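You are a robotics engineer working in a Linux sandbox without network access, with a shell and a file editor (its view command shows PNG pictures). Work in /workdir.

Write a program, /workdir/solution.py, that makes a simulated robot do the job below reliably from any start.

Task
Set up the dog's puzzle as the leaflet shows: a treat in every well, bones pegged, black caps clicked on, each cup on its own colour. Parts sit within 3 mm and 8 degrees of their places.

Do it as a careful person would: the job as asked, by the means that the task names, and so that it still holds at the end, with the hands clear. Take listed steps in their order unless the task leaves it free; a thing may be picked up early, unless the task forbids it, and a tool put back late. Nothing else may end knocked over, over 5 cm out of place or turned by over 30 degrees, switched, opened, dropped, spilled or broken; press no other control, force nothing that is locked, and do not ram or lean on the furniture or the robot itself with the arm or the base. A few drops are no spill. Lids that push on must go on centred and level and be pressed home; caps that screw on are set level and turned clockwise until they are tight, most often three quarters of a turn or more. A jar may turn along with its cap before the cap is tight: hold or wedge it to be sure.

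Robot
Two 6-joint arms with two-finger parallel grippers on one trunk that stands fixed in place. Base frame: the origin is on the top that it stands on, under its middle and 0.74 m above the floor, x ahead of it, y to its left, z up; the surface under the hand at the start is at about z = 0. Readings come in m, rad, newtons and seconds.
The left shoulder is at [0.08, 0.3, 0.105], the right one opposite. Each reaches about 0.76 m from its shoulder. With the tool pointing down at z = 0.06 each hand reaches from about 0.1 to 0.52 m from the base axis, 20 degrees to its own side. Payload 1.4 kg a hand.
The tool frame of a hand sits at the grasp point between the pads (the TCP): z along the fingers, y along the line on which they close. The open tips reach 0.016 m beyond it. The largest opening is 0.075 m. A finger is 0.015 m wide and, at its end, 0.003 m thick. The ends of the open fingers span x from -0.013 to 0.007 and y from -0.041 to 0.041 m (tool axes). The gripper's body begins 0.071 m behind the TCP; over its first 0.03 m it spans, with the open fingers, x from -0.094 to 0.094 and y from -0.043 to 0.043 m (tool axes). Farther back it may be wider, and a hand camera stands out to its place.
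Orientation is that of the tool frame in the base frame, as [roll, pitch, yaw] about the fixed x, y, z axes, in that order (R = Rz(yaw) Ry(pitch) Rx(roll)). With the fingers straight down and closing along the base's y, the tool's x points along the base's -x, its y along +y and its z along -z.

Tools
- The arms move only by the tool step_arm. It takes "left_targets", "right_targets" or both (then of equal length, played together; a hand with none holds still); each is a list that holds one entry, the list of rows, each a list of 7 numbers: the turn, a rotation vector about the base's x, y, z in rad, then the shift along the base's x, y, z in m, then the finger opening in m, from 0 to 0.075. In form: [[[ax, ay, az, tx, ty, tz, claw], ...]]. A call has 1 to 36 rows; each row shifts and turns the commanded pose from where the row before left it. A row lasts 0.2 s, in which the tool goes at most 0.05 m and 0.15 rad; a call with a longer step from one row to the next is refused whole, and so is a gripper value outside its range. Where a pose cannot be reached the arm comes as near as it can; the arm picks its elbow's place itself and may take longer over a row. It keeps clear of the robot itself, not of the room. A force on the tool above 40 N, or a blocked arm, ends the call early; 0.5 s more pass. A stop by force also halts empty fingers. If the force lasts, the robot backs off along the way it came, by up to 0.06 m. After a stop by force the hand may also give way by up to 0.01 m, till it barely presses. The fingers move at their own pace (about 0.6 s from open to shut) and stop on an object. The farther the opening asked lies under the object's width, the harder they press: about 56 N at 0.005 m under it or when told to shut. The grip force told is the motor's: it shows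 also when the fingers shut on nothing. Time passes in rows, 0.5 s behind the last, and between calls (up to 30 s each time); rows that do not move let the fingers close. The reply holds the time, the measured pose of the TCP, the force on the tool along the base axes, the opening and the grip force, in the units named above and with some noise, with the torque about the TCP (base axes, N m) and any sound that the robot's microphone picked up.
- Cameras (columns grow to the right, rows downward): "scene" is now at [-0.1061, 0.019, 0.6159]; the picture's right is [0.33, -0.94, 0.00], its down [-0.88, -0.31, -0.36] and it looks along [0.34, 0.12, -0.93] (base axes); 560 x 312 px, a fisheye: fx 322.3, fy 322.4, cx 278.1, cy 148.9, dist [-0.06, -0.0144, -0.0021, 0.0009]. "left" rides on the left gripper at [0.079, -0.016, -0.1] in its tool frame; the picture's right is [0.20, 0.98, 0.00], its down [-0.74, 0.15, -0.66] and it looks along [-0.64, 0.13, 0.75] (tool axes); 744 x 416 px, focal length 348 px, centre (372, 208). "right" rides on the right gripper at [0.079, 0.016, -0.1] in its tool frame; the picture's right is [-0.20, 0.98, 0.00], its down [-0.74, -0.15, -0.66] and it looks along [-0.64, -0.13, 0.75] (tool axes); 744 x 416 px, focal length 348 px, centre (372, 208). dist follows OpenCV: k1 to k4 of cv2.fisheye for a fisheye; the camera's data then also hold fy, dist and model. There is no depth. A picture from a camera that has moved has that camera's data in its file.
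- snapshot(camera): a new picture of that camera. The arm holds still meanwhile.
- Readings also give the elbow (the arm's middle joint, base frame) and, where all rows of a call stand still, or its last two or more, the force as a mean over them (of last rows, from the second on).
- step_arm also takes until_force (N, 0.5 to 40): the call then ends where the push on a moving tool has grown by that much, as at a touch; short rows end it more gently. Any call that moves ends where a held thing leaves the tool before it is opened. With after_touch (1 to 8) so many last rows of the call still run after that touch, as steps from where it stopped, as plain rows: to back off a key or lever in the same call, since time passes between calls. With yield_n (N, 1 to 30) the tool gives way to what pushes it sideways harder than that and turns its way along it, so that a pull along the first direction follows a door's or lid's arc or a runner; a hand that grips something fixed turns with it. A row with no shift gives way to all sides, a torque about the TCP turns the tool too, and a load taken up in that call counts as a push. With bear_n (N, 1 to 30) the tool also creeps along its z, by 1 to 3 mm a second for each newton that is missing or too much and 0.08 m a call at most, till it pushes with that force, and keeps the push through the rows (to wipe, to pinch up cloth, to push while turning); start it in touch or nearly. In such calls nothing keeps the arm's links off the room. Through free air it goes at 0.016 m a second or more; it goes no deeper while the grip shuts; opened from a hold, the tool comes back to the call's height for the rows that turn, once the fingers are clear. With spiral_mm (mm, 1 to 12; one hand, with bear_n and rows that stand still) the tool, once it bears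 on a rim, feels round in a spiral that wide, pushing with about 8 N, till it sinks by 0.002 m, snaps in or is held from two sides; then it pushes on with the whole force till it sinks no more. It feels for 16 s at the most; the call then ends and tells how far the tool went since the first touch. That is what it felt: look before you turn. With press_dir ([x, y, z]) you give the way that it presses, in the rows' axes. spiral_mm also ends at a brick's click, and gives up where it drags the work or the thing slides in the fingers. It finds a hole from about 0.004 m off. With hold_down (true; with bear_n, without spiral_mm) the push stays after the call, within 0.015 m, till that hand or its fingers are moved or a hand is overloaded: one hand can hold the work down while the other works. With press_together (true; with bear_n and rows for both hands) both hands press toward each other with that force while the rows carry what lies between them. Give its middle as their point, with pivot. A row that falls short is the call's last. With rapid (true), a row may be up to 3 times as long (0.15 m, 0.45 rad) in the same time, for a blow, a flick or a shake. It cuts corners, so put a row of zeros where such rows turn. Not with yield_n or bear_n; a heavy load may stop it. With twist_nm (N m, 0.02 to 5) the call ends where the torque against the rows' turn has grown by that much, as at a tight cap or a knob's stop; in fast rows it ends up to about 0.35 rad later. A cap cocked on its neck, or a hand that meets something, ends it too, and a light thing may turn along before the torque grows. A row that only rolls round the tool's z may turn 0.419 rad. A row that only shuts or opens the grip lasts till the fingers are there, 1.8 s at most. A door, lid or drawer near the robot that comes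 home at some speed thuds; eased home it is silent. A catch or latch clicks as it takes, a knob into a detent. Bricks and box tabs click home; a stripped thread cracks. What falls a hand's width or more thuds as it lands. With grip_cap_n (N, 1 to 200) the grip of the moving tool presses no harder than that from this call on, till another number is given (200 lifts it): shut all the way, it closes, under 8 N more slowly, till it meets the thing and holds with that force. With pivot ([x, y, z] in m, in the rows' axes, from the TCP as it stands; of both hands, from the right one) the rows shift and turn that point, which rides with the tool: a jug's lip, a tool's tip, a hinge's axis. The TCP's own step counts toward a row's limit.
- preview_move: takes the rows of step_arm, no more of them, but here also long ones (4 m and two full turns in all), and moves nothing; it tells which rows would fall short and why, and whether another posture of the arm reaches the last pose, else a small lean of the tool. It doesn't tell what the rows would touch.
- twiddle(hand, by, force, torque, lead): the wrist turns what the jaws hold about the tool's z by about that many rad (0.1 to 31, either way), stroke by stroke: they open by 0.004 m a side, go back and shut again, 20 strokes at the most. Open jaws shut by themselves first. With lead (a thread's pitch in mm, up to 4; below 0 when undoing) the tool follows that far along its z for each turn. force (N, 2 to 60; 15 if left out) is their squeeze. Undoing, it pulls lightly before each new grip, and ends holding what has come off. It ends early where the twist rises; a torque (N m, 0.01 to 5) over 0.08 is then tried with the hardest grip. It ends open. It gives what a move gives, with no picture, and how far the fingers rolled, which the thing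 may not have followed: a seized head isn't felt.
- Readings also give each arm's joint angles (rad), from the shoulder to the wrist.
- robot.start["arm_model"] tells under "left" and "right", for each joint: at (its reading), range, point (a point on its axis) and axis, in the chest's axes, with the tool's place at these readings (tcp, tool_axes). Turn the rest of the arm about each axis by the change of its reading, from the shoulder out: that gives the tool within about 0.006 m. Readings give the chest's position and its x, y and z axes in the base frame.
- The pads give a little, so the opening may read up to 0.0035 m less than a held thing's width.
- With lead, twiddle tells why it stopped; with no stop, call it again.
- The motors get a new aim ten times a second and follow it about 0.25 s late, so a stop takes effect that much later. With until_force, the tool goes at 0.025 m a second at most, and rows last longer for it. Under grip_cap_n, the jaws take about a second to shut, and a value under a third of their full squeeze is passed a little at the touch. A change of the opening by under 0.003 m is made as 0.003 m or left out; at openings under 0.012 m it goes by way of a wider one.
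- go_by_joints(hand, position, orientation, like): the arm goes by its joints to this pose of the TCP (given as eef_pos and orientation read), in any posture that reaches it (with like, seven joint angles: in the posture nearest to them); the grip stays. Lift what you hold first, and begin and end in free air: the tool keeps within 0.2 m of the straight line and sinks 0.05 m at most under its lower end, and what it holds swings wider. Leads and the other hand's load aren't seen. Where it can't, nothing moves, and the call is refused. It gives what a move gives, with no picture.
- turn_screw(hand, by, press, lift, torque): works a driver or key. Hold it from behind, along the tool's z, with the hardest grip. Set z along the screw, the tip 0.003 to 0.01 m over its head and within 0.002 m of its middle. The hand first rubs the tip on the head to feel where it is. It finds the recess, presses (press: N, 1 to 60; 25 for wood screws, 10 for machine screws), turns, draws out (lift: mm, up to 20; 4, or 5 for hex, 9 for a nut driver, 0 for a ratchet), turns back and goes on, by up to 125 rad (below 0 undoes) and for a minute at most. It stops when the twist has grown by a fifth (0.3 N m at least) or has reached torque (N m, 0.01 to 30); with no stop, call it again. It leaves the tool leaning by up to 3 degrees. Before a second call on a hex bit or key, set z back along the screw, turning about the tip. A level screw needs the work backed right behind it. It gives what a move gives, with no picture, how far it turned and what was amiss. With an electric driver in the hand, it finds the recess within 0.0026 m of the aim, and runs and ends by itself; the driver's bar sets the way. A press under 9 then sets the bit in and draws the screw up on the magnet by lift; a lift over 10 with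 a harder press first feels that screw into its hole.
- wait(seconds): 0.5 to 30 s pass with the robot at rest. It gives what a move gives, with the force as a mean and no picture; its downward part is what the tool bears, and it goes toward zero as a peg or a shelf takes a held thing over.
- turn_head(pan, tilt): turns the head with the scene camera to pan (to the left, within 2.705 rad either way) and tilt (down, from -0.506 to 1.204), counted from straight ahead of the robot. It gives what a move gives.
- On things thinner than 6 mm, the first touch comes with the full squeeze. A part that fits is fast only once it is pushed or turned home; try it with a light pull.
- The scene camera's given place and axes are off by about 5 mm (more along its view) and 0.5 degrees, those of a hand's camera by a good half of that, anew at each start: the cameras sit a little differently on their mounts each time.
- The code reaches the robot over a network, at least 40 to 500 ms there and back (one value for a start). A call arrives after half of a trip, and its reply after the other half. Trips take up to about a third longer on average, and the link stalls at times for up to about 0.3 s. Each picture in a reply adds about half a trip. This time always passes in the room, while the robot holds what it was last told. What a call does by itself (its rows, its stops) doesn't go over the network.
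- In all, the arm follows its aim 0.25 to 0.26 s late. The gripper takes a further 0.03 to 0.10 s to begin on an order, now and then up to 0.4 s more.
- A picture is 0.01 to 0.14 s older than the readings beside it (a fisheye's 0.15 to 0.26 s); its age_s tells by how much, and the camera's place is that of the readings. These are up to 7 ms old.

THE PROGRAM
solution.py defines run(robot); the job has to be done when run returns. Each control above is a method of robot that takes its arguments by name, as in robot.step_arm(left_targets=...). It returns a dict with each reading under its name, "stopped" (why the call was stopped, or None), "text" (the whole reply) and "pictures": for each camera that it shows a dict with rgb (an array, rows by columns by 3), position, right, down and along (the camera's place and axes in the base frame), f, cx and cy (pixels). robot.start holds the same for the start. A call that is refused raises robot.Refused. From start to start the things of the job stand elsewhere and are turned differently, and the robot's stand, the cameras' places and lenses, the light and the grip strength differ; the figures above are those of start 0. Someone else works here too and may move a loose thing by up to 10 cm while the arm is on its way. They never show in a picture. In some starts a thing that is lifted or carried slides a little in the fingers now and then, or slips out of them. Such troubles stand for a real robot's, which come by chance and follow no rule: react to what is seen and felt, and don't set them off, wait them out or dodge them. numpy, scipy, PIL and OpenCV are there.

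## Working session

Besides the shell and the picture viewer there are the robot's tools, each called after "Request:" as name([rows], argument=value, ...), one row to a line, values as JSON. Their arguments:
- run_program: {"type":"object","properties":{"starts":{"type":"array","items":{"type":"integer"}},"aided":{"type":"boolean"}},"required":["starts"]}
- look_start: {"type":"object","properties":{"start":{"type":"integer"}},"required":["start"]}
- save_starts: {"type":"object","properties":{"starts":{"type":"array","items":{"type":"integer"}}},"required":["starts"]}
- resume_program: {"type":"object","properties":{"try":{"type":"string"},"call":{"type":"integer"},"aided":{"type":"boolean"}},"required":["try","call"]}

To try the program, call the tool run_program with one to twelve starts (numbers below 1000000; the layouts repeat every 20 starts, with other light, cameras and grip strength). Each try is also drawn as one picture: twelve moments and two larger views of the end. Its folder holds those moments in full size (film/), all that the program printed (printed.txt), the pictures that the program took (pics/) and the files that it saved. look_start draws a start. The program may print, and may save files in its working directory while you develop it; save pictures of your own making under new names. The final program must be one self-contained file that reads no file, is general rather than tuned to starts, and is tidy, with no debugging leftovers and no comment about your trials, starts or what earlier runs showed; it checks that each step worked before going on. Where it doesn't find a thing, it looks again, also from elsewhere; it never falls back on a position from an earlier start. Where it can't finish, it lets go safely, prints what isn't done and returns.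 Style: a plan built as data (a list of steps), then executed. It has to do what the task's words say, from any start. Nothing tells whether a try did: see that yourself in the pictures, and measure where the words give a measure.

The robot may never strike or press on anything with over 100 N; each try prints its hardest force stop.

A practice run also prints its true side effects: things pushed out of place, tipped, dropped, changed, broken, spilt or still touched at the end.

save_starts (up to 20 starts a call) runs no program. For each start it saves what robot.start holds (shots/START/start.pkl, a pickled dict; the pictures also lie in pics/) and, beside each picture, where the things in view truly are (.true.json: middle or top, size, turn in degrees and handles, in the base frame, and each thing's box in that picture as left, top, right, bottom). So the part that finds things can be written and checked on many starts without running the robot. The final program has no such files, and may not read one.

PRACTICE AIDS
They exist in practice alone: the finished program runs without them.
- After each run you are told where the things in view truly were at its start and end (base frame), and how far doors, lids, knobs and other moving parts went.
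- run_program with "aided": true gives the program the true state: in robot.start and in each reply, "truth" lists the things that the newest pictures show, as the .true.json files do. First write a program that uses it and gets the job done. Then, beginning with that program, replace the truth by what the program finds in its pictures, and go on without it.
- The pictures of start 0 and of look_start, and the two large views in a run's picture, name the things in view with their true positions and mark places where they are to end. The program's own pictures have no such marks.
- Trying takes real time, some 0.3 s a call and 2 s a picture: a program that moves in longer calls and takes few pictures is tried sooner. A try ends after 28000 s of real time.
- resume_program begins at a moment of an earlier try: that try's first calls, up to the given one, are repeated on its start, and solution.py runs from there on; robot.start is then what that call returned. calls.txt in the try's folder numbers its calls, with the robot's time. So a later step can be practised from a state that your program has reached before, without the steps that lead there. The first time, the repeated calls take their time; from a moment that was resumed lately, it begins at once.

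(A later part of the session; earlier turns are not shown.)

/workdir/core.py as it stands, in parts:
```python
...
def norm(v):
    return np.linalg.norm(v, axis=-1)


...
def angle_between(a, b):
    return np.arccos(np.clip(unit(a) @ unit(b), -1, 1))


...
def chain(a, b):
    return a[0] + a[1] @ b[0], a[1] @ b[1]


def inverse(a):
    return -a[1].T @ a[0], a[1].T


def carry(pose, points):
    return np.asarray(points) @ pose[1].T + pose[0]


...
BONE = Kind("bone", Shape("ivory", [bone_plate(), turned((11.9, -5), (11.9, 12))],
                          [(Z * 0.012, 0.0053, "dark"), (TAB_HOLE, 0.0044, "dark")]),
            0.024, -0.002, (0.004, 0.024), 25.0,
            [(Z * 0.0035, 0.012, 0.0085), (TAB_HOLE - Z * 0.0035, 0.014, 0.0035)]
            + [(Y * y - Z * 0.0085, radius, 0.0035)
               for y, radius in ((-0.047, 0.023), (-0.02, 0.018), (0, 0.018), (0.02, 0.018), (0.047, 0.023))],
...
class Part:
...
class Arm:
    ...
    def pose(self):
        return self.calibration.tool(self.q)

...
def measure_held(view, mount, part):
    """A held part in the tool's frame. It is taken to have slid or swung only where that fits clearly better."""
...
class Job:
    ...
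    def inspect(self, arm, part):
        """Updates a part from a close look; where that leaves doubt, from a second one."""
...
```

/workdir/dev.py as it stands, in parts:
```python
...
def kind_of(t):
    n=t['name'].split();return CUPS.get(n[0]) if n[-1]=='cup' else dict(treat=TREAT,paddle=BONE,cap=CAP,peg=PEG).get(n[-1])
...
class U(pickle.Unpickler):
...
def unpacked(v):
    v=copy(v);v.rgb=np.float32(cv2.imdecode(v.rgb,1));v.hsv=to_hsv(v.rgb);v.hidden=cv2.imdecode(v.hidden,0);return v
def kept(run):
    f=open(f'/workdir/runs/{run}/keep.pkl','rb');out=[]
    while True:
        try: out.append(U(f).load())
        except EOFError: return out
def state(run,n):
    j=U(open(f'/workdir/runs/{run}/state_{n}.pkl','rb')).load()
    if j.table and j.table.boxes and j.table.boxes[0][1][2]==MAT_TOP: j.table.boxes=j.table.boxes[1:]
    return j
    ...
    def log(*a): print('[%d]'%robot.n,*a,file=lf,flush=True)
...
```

```bash
cd /workdir; cat t31.py t32.py t33.py t27.py; cat dev.py harness.py
```

```text
from dev import *
import glob
E=[]
for r in sorted(glob.glob('runs/02[016]_*')):
    r=r[5:];S=sorted(int(f.split('_')[-1][:-4]) for f in glob.glob(f'runs/{r}/state_*.pkl'))
    job=state(r,S[-1]);b=job.board[0]
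    B=(np.array([.306 if b[0]>.28 else .256,min((-.03,.27,-.23,-.28,.02,.07,-.08),key=lambda y:abs(y-b[1])),.039]),np.eye(3))
    W=chain(job.board,inverse(B));o=''
    for a in job.arms:
        if len(a.calibration.sightings)<4: continue
        t=(carry(W,arm_base(a.hand))-arm_base(a.hand))*1000;s=a.calibration.values[Calibration.STAND]*1000
        o+=f' {a.hand} true {t[:2]} est {s[:2]}';E.append([*t[:2],*(t-s)[:2]])
    if '026' in r: print(r,o)
E=np.array(E);print(len(E),'rms',np.sqrt((E**2).mean(0)),'mean',E.mean(0),'max',np.abs(E).max(0))
"""true tilt of the held part at first and last look of each line-up"""
import glob,re,sys,collections,numpy as np
R=collections.defaultdict(list)
for f in sorted(sum([glob.glob('/workdir/runs/%s/log.txt'%g) for g in sys.argv[1:]],[])):
    run=f.split('/')[-2];cur=None;T=[];tilt=None;fresh=False;pend=None
    for l in open(f):
        m=re.match(r'\[(\d+)\] +(.*)',l)
        if not m: continue
        n,t=int(m[1]),m[2]
        if t.startswith('=='): cur=t[3:].split(' cpu')[0];kind='cup' if 'cup' in cur else cur.split()[0]
        elif t.startswith('truth-found'): tilt=int(re.search(r'tilt (\d+)',t)[1])
        elif t.startswith('take'): T=[];fresh=True
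        elif t.startswith('held'): ht=min(tilt,180-tilt) if tilt is not None else -1
        elif t.startswith('miss'): T.append(ht)
        elif t.startswith('short') and T: pend=[run[4:],n,fresh,T,[]];R[kind].append(pend);T=[];fresh=False
        if t.startswith('then'): pend[4].append(float(t[t.index('[')+1:-1].split()[2]))
for k,v in R.items():
    a=np.array([(p[3][0],p[3][-1],p[4][0],p[4][-1]) for p in v if p[2]])
    print(k,len(a),'first %.1f last %.1f'%tuple(a[:,:2].mean(0)),'hist first',np.bincount(np.int32(a[:,0]).clip(0,8)),'last',np.bincount(np.int32(a[:,1]).clip(0,8)),'first push short>4.5:',(a[:,2]>4.5).sum(),'end short>3.5:',(a[:,3]>3.5).sum())
    if k=='peg':
        for p in v:
            if p[2] and p[4][0]>3.5: print('   ',*p)
import glob,re,sys,collections,numpy as np
np.set_printoptions(precision=1,suppress=True,linewidth=170)
R=collections.defaultdict(list)
for f in sorted(sum([glob.glob('/workdir/runs/%s/log.txt'%g) for g in sys.argv[1:]],[])):
    run=f.split('/')[-2];k=0;pushed=False;tilt=None
    for l in open(f):
        m=re.match(r'\[(\d+)\] +(.*)',l)
        if not m: continue
        n,t=int(m[1]),m[2]
        if t.startswith('=='): cur=t[3:].split(' cpu')[0];kind='cup' if 'cup' in cur else cur.split()[0]
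        elif t.startswith('truth-found'): tilt=int(re.search(r'tilt (\d+)',t)[1])
        elif t.startswith('take'): k=0;pushed=False
        elif t.startswith('bear'): pushed=True
        elif t.startswith('held') and not pushed:
            a=np.array(re.sub(r'[\[\]]',' ',t[5:]).split(),float);R[kind,min(k,2)].append(a)
            if k and (np.linalg.norm(a[1:4])>1.6 or np.linalg.norm(a[4:])>5) and kind!='treat': print(run,n,cur,'look',k,a[0],a[1:4],a[4:],'true tilt',tilt)
            k+=1
for k in sorted(R): a=np.array(R[k]);print(k,len(a),'score %.2f'%np.median(a[:,0]),'median',np.median(a[:,1:],0),'p80 abs',np.percentile(np.abs(a[:,1:]),80,axis=0))
from dev import *
import sys
for n in range(int(sys.argv[1]),int(sys.argv[2])):
    s=pickle.load(open(f'shots/{n}/start.pkl','rb'))
    T=json.load(open(f'shots/{n}/pics/000_scene.true.json'))
    T=T if isinstance(T,list) else T.get('things',T)
    v=View(s['pictures']['scene'])
    for h in SIDE: hide_arm(v,h,np.delete(s[h+'_joint angles'],2))
    found=find_board(v)
    if found is None: print(n,'NO BOARD');continue
    o=board_outline(found[1])
    fit=fit_board(v,o,found[0],spread(0.02,0.02,0.006,0.009,0.009,0.1),10,(-0.04,0,0.04))
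    board=level_pose(fit.pose,BOARD_TOP);head=camera_seen(v,fit,board)[0]
    g=white_balance([v.seen_from(head)],board);v=v.seen_from(head).balanced(g)
    if len(sys.argv)>3: print(n,"".join(c[0] for c in found[1]),"%.2f"%fit.score,np.int32(g*100),end=" | ");continue
    tb=Table([v],board);m=tb.mat
    parts=spot_parts(v,KIT,tb,board,[],True)
    out=[]
    used=set()
    for t in T:
        k=kind_of(t)
        if k is None: continue
        c=np.array(t['centre'])
        if not v.shows(v.project(c),8): continue
        near=[p for p in parts if p.kind is k and norm((p.pose[0]-c)[:2])<0.025]
        used|={id(p) for p in near}
        sc=max([p.score for p in near],default=0)
        if sc<0.42: out.append('%s %.2f@%d,%d'%(k.name,sc,c[0]*1000,c[1]*1000))
    false=['F %s %.2f@%d,%d'%(p.kind.name,p.score,p.pose[0][0]*1000,p.pose[0][1]*1000) for p in parts if id(p) not in used and p.score>0.45]
    print(n,''.join(c[0] for c in found[1]),'%.2f'%fit.score,np.int32(carry(inverse(board),m[0][0])[:2]*1000),np.int32(m[1][:2]*1000),len(tb.boxes),len(tb.columns),'v%.2f'%np.median(v.hsv[...,2]),*out,*false,flush=True)
"""Development only."""
import sys,os,pickle,time,json,traceback
import core
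from core import *
from harness import Spy
np.set_printoptions(precision=1,suppress=True,linewidth=170)
def wrap(a): return (a+np.pi)%(2*np.pi)-np.pi
KINDS={k.name:k for k in KIT}
def kind_of(t):
    n=t['name'].split();return CUPS.get(n[0]) if n[-1]=='cup' else dict(treat=TREAT,paddle=BONE,cap=CAP,peg=PEG).get(n[-1])
class P(pickle.Pickler):
    def persistent_id(s,o):
        if isinstance(o,Kind): return 'k'+o.name
        if isinstance(o,Shape): return 's'+[k for k in KIT if k.shape is o][0].name
        if isinstance(o,Spy): return 'robot'
        if callable(o) and getattr(o,'__name__','')=='outline': return 'outline'
class U(pickle.Unpickler):
    robot=None
    def persistent_load(s,i):
        return KINDS[i[1:]] if i[0]=='k' else KINDS[i[1:]].shape if i[0]=='s' else s.robot if i=='robot' else board_outline(['green','red','yellow','purple'])
def packed(v):
    v=copy(v);v.rgb=cv2.imencode('.png',np.uint8(v.rgb+.5),[cv2.IMWRITE_PNG_COMPRESSION,1])[1];v.hsv=None;v.hidden=cv2.imencode('.png',v.hidden)[1];return v
def unpacked(v):
    v=copy(v);v.rgb=np.float32(cv2.imdecode(v.rgb,1));v.hsv=to_hsv(v.rgb);v.hidden=cv2.imdecode(v.hidden,0);return v
def kept(run):
    f=open(f'/workdir/runs/{run}/keep.pkl','rb');out=[]
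    while True:
        try: out.append(U(f).load())
        except EOFError: return out
def state(run,n):
    j=U(open(f'/workdir/runs/{run}/state_{n}.pkl','rb')).load()
    if j.table and j.table.boxes and j.table.boxes[0][1][2]==MAT_TOP: j.table.boxes=j.table.boxes[1:]
    return j
def run(robot,resume=None,only=None,main=None,LIMIT=2700):
    T0=time.time()
    robot=Spy(robot);lf=open('log.txt','w');kf=open('keep.pkl','wb')
    def log(*a): print('[%d]'%robot.n,*a,file=lf,flush=True)
    def keep(tag,view,things,job):
        if time.time()-T0>LIMIT: print('dev time limit');raise SystemExit
        if tag=='step':
            log('==',view.name,'cpu %d'%time.process_time());P(open(f'state_{robot.n}.pkl','wb')).dump(job);return
        P(kf).dump((tag,robot.n,packed(view),[copy(t) for t in things],robot.truth,job.board));kf.flush()
        if tag in('inspect','held','after') and robot.truth:
            p=things[0];T=[t for t in robot.truth if kind_of(t) is p.kind]
            if T:
                c=carry(p.pose,-X*.01*(p.kind is BONE));t=min(T,key=lambda t:norm(c-t['centre']))
                log('    truth-found',(np.array(t['centre'])-c)*1000,'tilt',t['tilt'],*(['yaw %.1f'%np.degrees(wrap(np.radians(t['yaw']+90)-heading(p.pose[1][:,0])))] if p.kind is BONE else []))
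    core.log=log;core.keep=keep;core.print=lambda *a:(print(*a),log('!!',*a))
    if resume:
        u=U(open(f'/workdir/runs/{resume[0]}/state_{resume[1]}.pkl','rb'));u.robot=robot;job=u.load();robot.n=resume[1]
    else: job=Job(robot)
    if only:
        mp=core.make_plan
        if job.plan: only(job.plan)
        core.make_plan=lambda c:only(mp(c))
    try: (main or Job.run)(job)
    except SystemExit: pass
    finally: log('end cpu %d'%time.process_time());print('calls',robot.n,'cpu',int(time.process_time()),'MB',__import__('resource').getrusage(0).ru_maxrss//1024)
"""Development only: logs every call and reply."""
import time,pickle,zlib,numpy as np,cv2,traceback,sys
def pack(r):
    r=dict(r);r['pictures']={c:{**p,'rgb':cv2.imencode('.png',p['rgb'],[cv2.IMWRITE_PNG_COMPRESSION,1])[1]} for c,p in r.get('pictures',{}).items()};return r
def unpack(r):
    r=dict(r);r['pictures']={c:{**p,'rgb':cv2.imdecode(p['rgb'],1)} for c,p in r.get('pictures',{}).items()};return r
class Spy:
    def __init__(s,robot):
        s.r=robot;s.start=robot.start;s.Refused=robot.Refused;s.f=open('log.pkl','wb');s.n=0;s.note('start',{},pack(robot.start));s.truth=robot.start.get('truth');s.all=list(s.truth or [])
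    def note(s,*a): pickle.dump(a,s.f);s.f.flush()
    def __getattr__(s,name):
        def call(**k):
            t=time.time();r=getattr(s.r,name)(**k);s.n+=1;s.note(name,k,pack({**r,"wall":(t,time.time())}))
            if r.get('truth'): s.truth=r['truth'];s.all+=s.truth
            return r
        return call
def load(run):
    f=open(f'/workdir/runs/{run}/log.pkl','rb');out=[]
    while True:
        try: out.append(pickle.load(f))
        except EOFError: return out
```

```bash
cd /workdir; python3 t32.py '02[16]_*'; python3 t33.py '026_*' | tail -60
```

```text
bone 47 first 0.6 last 0.4 hist first [23 22  1  0  0  1] last [28 18  0  1] first push short>4.5: 1 end short>3.5: 1
cap 46 first 1.0 last 1.4 hist first [24  9  7  5  0  0  1] last [24  3  8  4  5  1  0  0  1] first push short>4.5: 0 end short>3.5: 0
peg 54 first 1.3 last 1.4 hist first [ 4 31 18  1] last [20 18  3  4  6  1  2] first push short>4.5: 12 end short>3.5: 12
    start26 364 True [2, 3, 6] [16.8, 16.1]
    start26 407 True [2, 1, 4] [16.7, 16.3]
    start33 348 True [1, 5, 5] [16.3, 15.9]
    start115 401 True [1, 2, 4] [8.7, 8.4]
    start115 475 True [1, 1, 4] [9.3, 6.2]
    start115 550 True [0, 3, 4] [6.3, 5.4]
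    start115 617 True [1, 0, 3] [5.0, 4.7]
    start115 687 True [1, 1, 3] [5.7, 5.1]
    start115 753 True [1, 1, 4] [6.7, 6.7, 6.4]
    start115 835 True [2, 1, 3] [6.5, 6.3]
    start115 901 True [2, 1, 3] [6.6, 6.1]
    start139 352 True [1, 3, 6] [16.6, 16.0]
cup 90 first 1.3 last 1.7 hist first [13 42 32  3] last [ 1 39 44  4  0  1  0  1] first push short>4.5: 11 end short>3.5: 12
026_start115 340 cap 2 look 1 0.85 [ 0.6  0.1 -1.6] [ 0.5 -4.3 -0.8] true tilt 105
026_start143 277 cap 2 look 1 0.67 [-1.4 -0.6 -0.1] [  2.4 -12.6   1.7] true tilt 0
026_start147 225 bone 2 look 1 0.55 [0.4 0.1 6.7] [-0.5 -2.5  0. ] true tilt 2
026_start147 367 yellow cup look 1 0.5 [0.7 0.1 1.8] [0.5 0.3 0.2] true tilt 1
026_start174 316 bone 1 look 1 0.49 [-1.2  0.1  1.1] [-1.9  0.1 -4.4] true tilt 1
026_start176 238 cap 1 look 2 0.76 [0.1 0.1 1. ] [ 1.2 -6.3  0.8] true tilt 0
026_start176 391 green cup look 1 0.44 [-0.6 -0.   1.6] [ 0.3  1.1 -0.2] true tilt 2
026_start201 236 bone 2 look 2 0.12 [-1.1 -0.1 -1.2] [ 1.7 -1.6 -2.1] true tilt 1
('bone', 0) 25 score 0.57 median [0.  0.2 0.1 0.  0.5 0. ] p80 abs [0.6 0.3 0.6 0.5 0.6 0.3]
('bone', 1) 24 score 0.56 median [0. 0. 0. 0. 0. 0.] p80 abs [0.2 0.1 0.3 0.4 0.6 0.3]
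('bone', 2) 31 score 0.57 median [0. 0. 0. 0. 0. 0.] p80 abs [0.  0.  0.  0.1 0.1 0.1]
('cap', 0) 26 score 0.88 median [ 0.3  0.2 -0.2  0.2  1.8  0. ] p80 abs [0.9 0.3 1.4 0.5 3.9 0.2]
('cap', 1) 26 score 0.91 median [ 0.2  0.  -0.2  0.1 -0.6  0. ] p80 abs [0.4 0.1 0.6 0.5 1.7 0.3]
('cap', 2) 31 score 0.92 median [0.  0.  0.  0.1 0.  0. ] p80 abs [0.1 0.  0.2 0.4 0.9 0.2]
('cup', 0) 44 score 0.66 median [-0.3 -0.1  0.3  0.1  0.6 -0.1] p80 abs [0.6 0.2 0.9 0.6 0.9 0.5]
('cup', 1) 44 score 0.47 median [ 0.1  0.  -0.1  0.  -0.1  0. ] p80 abs [0.3 0.1 0.5 0.2 0.3 0.5]
('cup', 2) 57 score 0.44 median [0. 0. 0. 0. 0. 0.] p80 abs [0.1 0.1 0.2 0.1 0.6 0.3]
('peg', 0) 31 score 0.63 median [-0.7  0.   0.9  0.   0.   0. ] p80 abs [0.9 0.2 1.7 1.1 0.8 0.3]
('peg', 1) 31 score 0.63 median [-0.2 -0.1  0.   0.2  0.2  0. ] p80 abs [0.3 0.1 0.5 0.7 0.9 0.2]
('peg', 2) 46 score 0.55 median [ 0.   0.  -0.1  0.1  0.3  0. ] p80 abs [0.2 0.1 0.5 0.7 2.5 0.2]
('treat', 0) 109 score 0.80 median [-0.6 -0.1  0.7  0.3  0.3 -0.1] p80 abs [1.1 0.2 1.7 1.  1.2 0.6]
('treat', 1) 107 score 0.84 median [0.1 0.  0.  0.  0.3 0. ] p80 abs [0.5 0.1 0.6 0.4 0.7 0.3]
('treat', 2) 2 score 0.85 median [ 0.  -0.1 -0.1  0.1 -0.1 -0.1] p80 abs [0.  0.1 0.1 0.2 0.1 0.2]
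```

```bash
cd /workdir; cat src/bb_shapes.py; sed -n 1,110p src/f_moves.py
```

```text
# ----------------------------------------------------------------------------------- the parts

class Shape:
    """A solid made of lofts (stacks of closed rings), with round marks on its faces."""
    VOXEL = 0.0005
    STRIDES = np.array([0.0015, 0.003, 0.005, 0.008, 0.012, 0.017, 0.023, 0.03])

    def __init__(self, colour, lofts, marks=(), glossy=False, spacing=0.0014):
        self.colour = colour
        self.corners = np.vstack([loft.reshape(-1, 3) for loft in lofts])
        self.low, self.high = self.corners.min(0), self.corners.max(0)
        edges = [part for loft in lofts for part in self.loft_edges(loft, spacing)]
        for centre, radius, inner in marks:
            facing = np.tile(Z * np.sign(centre[2] - self.low[2] - 0.001), (24, 1))
            edges.append(np.hstack([circle(centre, radius, 24, inner, colour), facing, -facing]))
        self.edges = np.vstack(edges)
        self.mark = self.edges[:, 10] == COLOUR_INDEX[colour]
        self.rim = glossy & (self.edges[:, 16] == 1)
        self.crease = self.rim | (np.abs(dot(self.edges[:, 11:14], self.edges[:, 14:])) < 0.3)
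        self.solid = np.zeros(self.voxel(self.high)[::-1] + 2, np.uint8)
        for loft, layer in product(lofts, range(len(self.solid))):
            z, heights = self.low[2] + (layer - 1) * self.VOXEL, loft[:, 0, 2]
            if heights[0] <= z <= heights[-1]:
                ring = np.array([np.interp(z, heights, v) for v in loft.reshape(len(loft), -1).T]).reshape(-1, 3)
                cv2.fillPoly(self.solid[layer], [np.int32(self.voxel(ring)[:, :2])], 1)
        self.solid = binary_erosion(self.solid, iterations=2)

    def voxel(self, points):
        return np.round((points - self.low) / self.VOXEL).astype(int) + 1

    def loft_edges(self, loft, spacing):
        ahead = np.roll(loft, -1, 1)
        sides = unit(np.cross(ahead[:-1] - loft[:-1], loft[1:] - loft[:-1]))
        faces = np.concatenate([[0 * loft[0] - Z], sides, [0 * loft[0] + Z]])
        for edges in ((loft, ahead, faces[:-1], faces[1:]), (loft[:-1], loft[1:], np.roll(sides, 1, 1), sides)):
            starts, ends, a, b = (v.reshape(-1, 3) for v in edges)
            counts = np.diff(np.round(np.cumsum(norm(ends - starts)) / spacing), prepend=0).astype(int)
            i = np.repeat(np.arange(len(counts)), counts)
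            parts = np.concatenate([(np.arange(n) + 0.5) / n for n in counts])[:, None]
            samples = edge(starts[i] + (ends - starts)[i] * parts, unit(ends - starts)[i], unit(a + b)[i], self.colour)
            yield np.hstack([samples, a[i], b[i]])

    def __call__(self, eye):
        """The outline as seen from an eye: silhouettes, sharp creases and marks."""
        rays = eye - self.edges[:, :3]
        a, b = dot(rays, self.edges[:, 11:14]) > 0, dot(rays, self.edges[:, 14:]) > 0
        chosen = np.where(self.mark, dot(unit(rays), self.edges[:, 11:14]) > 0.25, (a != b) | (a & self.crease))
        samples = self.edges[chosen, :11]
        samples[(a & b & self.rim)[chosen], 9] = COLOUR_INDEX["any"]
        samples[(a & b)[chosen], 10] = COLOUR_INDEX[self.colour]
        cells = self.voxel(samples[:, None, :3] + unit(rays[chosen])[:, None] * self.STRIDES[:, None])
        x, y, z = np.moveaxis(np.clip(cells, 0, np.array(self.solid.shape[::-1]) - 1), -1, 0)
        return samples[~self.solid[z, y, x].any(1)]


def turned(*profile, facets=40):
    """The loft of a round solid from its (radius, height) profile in mm."""
    return np.array([r * level(np.arange(facets) * 2 * np.pi / facets) + Z * z for r, z in profile]) / 1000


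def bone_plate(half_width=15.35, lobe=(10.0, 48.7, 12.0), tab=(42.4, 10.6), thickness=7.0):
    across, along, radius = lobe
    arc = np.linspace(-np.arccos((half_width - across) / radius), np.arccos(-across / radius), 22)
    quarter = [across, along, 0] + radius * level(arc)
    half = np.vstack([quarter, quarter[-2::-1] * [-1, 1, 1], [[-half_width, tab[1], 0], [-tab[0], tab[1], 0]]])
    ring = np.vstack([half, half[::-1] * [1, -1, 1]])
    return np.array([ring - Z * 12, ring + Z * (thickness - 12)]) / 1000


@dataclass(eq=False)
class Kind:
    """A kind of part. Its frame sits in the middle of its height, with z up its axis."""
    name: str
    shape: Shape
    width: float            # across the place where it is gripped
    floor: float            # how far down its axis the fingertips go, gripping from above
    waist: tuple            # where on its axis it is gripped from below, and its width there
    squeeze: float          # N
    bulk: list              # drums that hold it (centre, radius, half height), the gripped one first
    round: bool = True
    reversible: bool = False

    @property
    def half(self):
        return self.shape.high[2]


TAB_HOLE = np.array([-0.032, 0.0, -0.005])
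TREAT = Kind("treat", Shape("tan", [turned((9.8, -9), (11, -7.8), (11, 7.8), (9.8, 9))],
                            [(Z * z, 0.006, "marrow") for z in (-0.009, 0.009)]),
             0.022, -0.003, (-0.002, 0.022), 6.0, [(Z * 0, 0.011, 0.009)], reversible=True)
BONE = Kind("bone", Shape("ivory", [bone_plate(), turned((11.9, -5), (11.9, 12))],
                          [(Z * 0.012, 0.0053, "dark"), (TAB_HOLE, 0.0044, "dark")]),
            0.024, -0.002, (0.004, 0.024), 25.0,
            [(Z * 0.0035, 0.012, 0.0085), (TAB_HOLE - Z * 0.0035, 0.014, 0.0035)]
            + [(Y * y - Z * 0.0085, radius, 0.0035)
               for y, radius in ((-0.047, 0.023), (-0.02, 0.018), (0, 0.018), (0.02, 0.018), (0.047, 0.023))],
            round=False)
CAP = Kind("cap", Shape("glossy black", [turned((10.7, -9), (11.5, -8.2), (11.5, 7), (10.9, 8.4), (9.5, 9))],
                        [(Z * -0.009, 0.0052, "dark")]),
           0.023, -0.005, (-0.002, 0.023), 40.0, [(Z * 0, 0.0115, 0.009)])
PEG_LOFT = turned((3.2, -19), (3.8, -18.4), (3.8, -2), (6.8, -1.99), (8.9, 0.2), (8.9, 15.9), (8, 18.1), (5.8, 19))
PEG = Kind("peg", Shape("glossy orange", [PEG_LOFT]),
           0.018, 0.003, (0.008, 0.018), 25.0, [(Z * 0.008, 0.009, 0.011), (Z * -0.011, 0.004, 0.008)])
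CUP_LOFT = turned((22, -21), (22, -10.2), (18.2, -2.5), (16.1, 19.5), (14.8, 21), facets=56)
CUPS = {colour: Kind(f"{colour} cup", Shape(colour, [CUP_LOFT], glossy=True),
                     0.035, 0.003, (-0.0145, 0.044), 12.0, [(Z * 0.009, 0.018, 0.012), (Z * -0.012, 0.022, 0.009)])
        for colour in CUP_COLOURS}
KIT = {TREAT: 8, BONE: 2, CAP: 2, PEG: 2, **{cup: 1 for cup in CUPS.values()}}


@dataclass(eq=False)
class Part:
    kind: Kind
    pose: tuple
    score: float = 0.0
    doubt: float = 0.008    # how far off the pose may be
    sag: float = 0.0        # how much lower it is in the eyes of the arm that last looked at it

    @property
    def tilt(self):
        return angle_between(self.pose[1][:, 2], Z)

    @property
    def firm(self):
        """Whether it is surely there, and not just a shadow or a knot in the wood."""
        return self.doubt < 0.006 or self.score > (0.85 if self.kind in (TREAT, CAP) else 0.5)

    def columns(self):
        """Upright columns (x, y, radius, top, firmness) that hold the part."""
        up, flat = abs(np.cos(self.tilt)), np.sin(self.tilt)
        return [[*centre[:2], min(radius + half * flat, np.hypot(radius, half)) + self.doubt / 2,
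                 centre[2] + half * up + radius * flat, self.firm]
                for middle, radius, half in self.kind.bulk for centre in [carry(self.pose, middle)]]


def resting(kind, place, axes):
    """The pose of a part that has these axes and whose lowest point is at the place's height."""
    return place - Z * (kind.shape.corners @ axes[2]).min(), axes


def lying(kind, yaw):
    """The axes of a part on its side, with its top toward yaw."""
    return about_z(yaw) @ about_y(np.pi / 2 + 0.11 * (kind in CUPS.values()))




# --------------------------------------------------------------------------- grasps and routes

FINGER_PLAY = 0.012
RISE = 0.04     # how far the hand lifts a part before it travels
HOVER = 0.012   # how far above the board's fittings a part arrives


class Grasps:
    """Ways to grip a part: tool poses in the part's frame, by grasp and by spin round the axis of a round part.

    Each option is a tool pose, the part's width there, and a cost.
    """

    def __init__(self, kind, options):
        points, axes, self.widths, self.costs = map(np.array, zip(*options))
        spins = np.array([about_z(a) for a in np.arange(24 if kind.round else 1) * np.pi / 12])
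        self.points, self.axes = np.einsum("sij,gj->gsi", spins, points), spins @ axes[:, None]


def grasp_options(kind):
    yaws = np.arange(1 if kind.round else 24) * np.pi / 12
    for pitch, yaw in product(np.radians(range(-175, 181, 5) if kind.round else range(-20, 41, 10)), yaws):
        axes = tool_axes(yaw, pitch)
        drop = max(axes[2] @ (PAD - corner) for corner in (PAD_TIP_NEAR, PAD_TIP_FAR))
        height, width = (kind.floor + drop, kind.width) if abs(pitch) < 1.7 else kind.waist
        yield Z * height - axes @ PAD, axes, width, 0.4 * min(abs(pitch - 0.15), 1.0) ** 2
    for side, (short, cost) in product((1, -1) if kind in (TREAT, CAP) else (), ((0.0, 0.2), (0.007, 0.6))):
        axes = about_x(side * np.pi / 2)
        yield -axes @ (PAD + Z * short), axes, 2 * kind.half, cost


GRASPS = {kind: Grasps(kind, grasp_options(kind)) for kind in KIT}


def backed_off(tool, distance):
    """The tool pose moved away from a part, halfway between straight up and back along the fingers."""
    return shifted(tool, unit(Z - tool[1][:, 2]) * distance)


def tightness(spare, least, enough):
    """Grows from 0 toward 1 as the room to spare shrinks, and is inf below the least."""
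    return np.where(spare < least, np.inf, np.maximum(1 - spare / enough, 0) ** 2)


def crowding(arm, room, tool, gap, rise):
    """How tight the room is for the open hand at a pose and on its way there. A fingertip may brush the mat's edge."""
    points, cost = hand_points(gap), 0.0
    is_finger = points[:, 2] > -0.03
    way = tool, shifted(tool, Z * 0.005), backed_off(tool, RISE / 2), backed_off(tool, RISE), shifted(tool, Z * rise)
    for pose in way:
        q = arm.joints(pose)
        if q is None:
            return np.inf
        spare, over_mat = room_to_spare(room, arm, q, points)
        body, own = np.minimum(spare, over_mat)[~is_finger].min(), room_to_itself(arm.hand, q, gap)
        cost = max(cost, tightness(spare[is_finger].min(), 0.001, 0.0015 if pose is tool else 0.008) * 4
                   + tightness(over_mat[is_finger].min(), -0.006, 0.002) * 0.25
                   + tightness(body, 0.0005, 0.018) * 2.5 + tightness(body, 0.0005, SHADOW_ROOM) * 5
                   + tightness(own, 0.003, 0.025) * 4 + tightness(own, 0.003, 0.009) * 10)
        if cost == np.inf:
            break
    return cost


class Station:
    """A pose at which a part is to be taken or let go, and what each grasp costs there.

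    A cost is only a lower bound until tool() has checked the room for that grasp.
    """
    SOFT_MARGINS = np.array([0.3, 0.3, 0.5, 0.25, 0.3, 0.35])

    def __init__(self, grasps, pose, room, floor=0.0, rest=None, step=None):
        self.grasps, self.pose, self.room, self.floor, self.rest, self.step = grasps, pose, room, floor, rest, step
        self.rise = step.entry - step.fall + HOVER if step else RISE
        self.tables, self.tools = {}, {}

    def table(self, arm):
        """By grasp and spin, the arm's strain and its sum with the nearness of the floor; by grasp, the cost."""
        if arm not in self.tables:
            points, axes = carry(self.pose, self.grasps.points), self.pose[1] @ self.grasps.axes
            lean, most = np.arccos(np.clip(-axes[..., 2, 2], -1, 1)), self.step.lean if self.step else 1.1
            strains, upright = np.full(lean.shape, np.inf), lean < most
            points, axes, lean = points[upright], axes[upright], lean[upright]
            slant = 0.5 * lean**2 + (lean / most) ** 4 + 6 * axes[:, 2, 1] ** 2
            strains[upright] = slant + self.strain(arm, points, axes)
            if self.rest is None:
                camera_rise = axes[:, 2] @ unit(CAMERA_MOUNT[arm.hand][0] - PAD)
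                strains[upright] += 2 * tightness(camera_rise, 0.2 if self.step else -1, 0.55)
            bounds = strains.copy()
            over_floor = points[:, 2] + (axes[:, 2] @ BODY_POINTS.T).min(1) - self.floor
            bounds[upright] += tightness(over_floor, SHADOW_ROOM, 0.018) * 2.5
            self.tables[arm] = strains, bounds, bounds.min(1)
        return self.tables[arm]

    def strain(self, arm, points, axes):
        """How awkward tool poses are for an arm, at the part and above it. It likes to stay as it is."""
        values, cost = arm.calibration.values, 0.0
        for up in (0, self.rise):
            q = solve_joints(arm.hand, (points + Z * up - values[Calibration.STAND], axes)) - values[Calibration.ZERO]
            cost += tightness(joint_margins(q), 0.09, self.SOFT_MARGINS).sum(1) + 0.04 * np.nan_to_num(q[:, 5]) ** 2
            cost += 3 * sum(np.abs(q - refused).max(1) < 0.25 for refused in arm.refused)
        if norm(arm.pose[0] - self.pose[0]) < 0.08:
            cost -= 0.7 * (np.einsum("nij,ij", axes, arm.pose[1]) > 1 + 2 * np.cos(0.3))
        return cost

    def costs(self, arm):
        return self.table(arm)[2]
```

```bash
cd /workdir; python3 - <<'E'
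from ed import *
import inspect,ed;print(inspect.getsource(ed))
E
cat > t34.py <<'E'
"""replay held looks with the present measure_held"""
from dev import *
from harness import load
import glob,re,collections
kindname=sys.argv[1];S=[float(x) for x in sys.argv[2].split(',')]
rows=[]
for r in sorted(sum([glob.glob('runs/'+g) for g in sys.argv[3:]],[])):
    r=r[5:];st=sorted(int(f.split('_')[-1][:-4]) for f in glob.glob(f'runs/{r}/state_*.pkl'));job=state(r,st[-1])
    mounts={a.hand:a.calibration.mount for a in job.arms}
    ev={}
    for l in open(f'runs/{r}/log.txt'):
        m=re.match(r'\[(\d+)\] +(take (\w+)|bear|miss)',l)
        if m: ev.setdefault(int(m[1]),[]).append(m[2])
    last=0;cur=None
    for tag,n,v,things,truth,board in kept(r):
        if tag!='held': continue
        between=[e for k in sorted(ev) if last<=k<n for e in ev[k]];last=n
        takes=[e for e in between if e.startswith('take')]
        if takes: hand=takes[-1].split()[1]
        if kindname not in things[0].kind.name: continue
        v=unpacked(v);mount=mounts[hand];tool=chain(v.pose,inverse(mount))
        if takes: cur=[Part(things[1].kind,chain(inverse(tool),things[1].pose)) for s in S];k=0
        loose=bool(takes) or 'bear' in between
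        T=[t for t in truth if kind_of(t) is things[0].kind]
        if not T: continue
        t=min(T,key=lambda t:norm(things[0].pose[0]-t['centre']));tt=min(t['tilt'],180-t['tilt'])
        out=[]
        for i,s in enumerate(S):
            core.STIFF=s
            f=measure_held(v,mount,cur[i],loose)
            if f.score>0.25: cur[i]=f
            w=chain(tool,cur[i].pose);e=np.degrees(angle_between(w[1][:,2],Z));e=min(e,180-e)
            out.append((e,f.score,*(np.array(t['centre'])-carry(w,-X*.01*(f.kind is BONE)))*1000))
        if 'miss' in ev.get(n,[]):
            rows.append((tt,out))
            if max(abs(o[0]-tt) for o in out)>2.2: print(r,n,k,'L'*loose,'true',tt,*['| %.1f %.2f %5.1f %5.1f %5.1f'%o for o in out],flush=True)
        k+=1
tt=np.array([r[0] for r in rows]);o=np.array([r[1] for r in rows])
for i,s in enumerate(S): print(s,len(tt),'tilt err rms %.2f'%np.sqrt(((o[:,i,0]-tt)**2).mean()),'n>2.5',(abs(o[:,i,0]-tt)>2.5).sum(),'score %.2f'%o[:,i,1].mean(),'pos rms',np.sqrt((o[:,i,2:]**2).mean(0)).round(2).tolist())
E
```

```text
def sub(f,a,b,n=1):
    f='/workdir/src/'+f if '/' not in f else f
    s=open(f).read();assert a in s,(f,a);open(f,'w').write(s.replace(a,b,n))
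def between(f,a,b,new):
    f='/workdir/src/'+f if '/' not in f else f
    s=open(f).read();i=s.index(a);j=s.index(b,i+1) if b else len(s);open(f,'w').write(s[:i]+new+s[j:])
```

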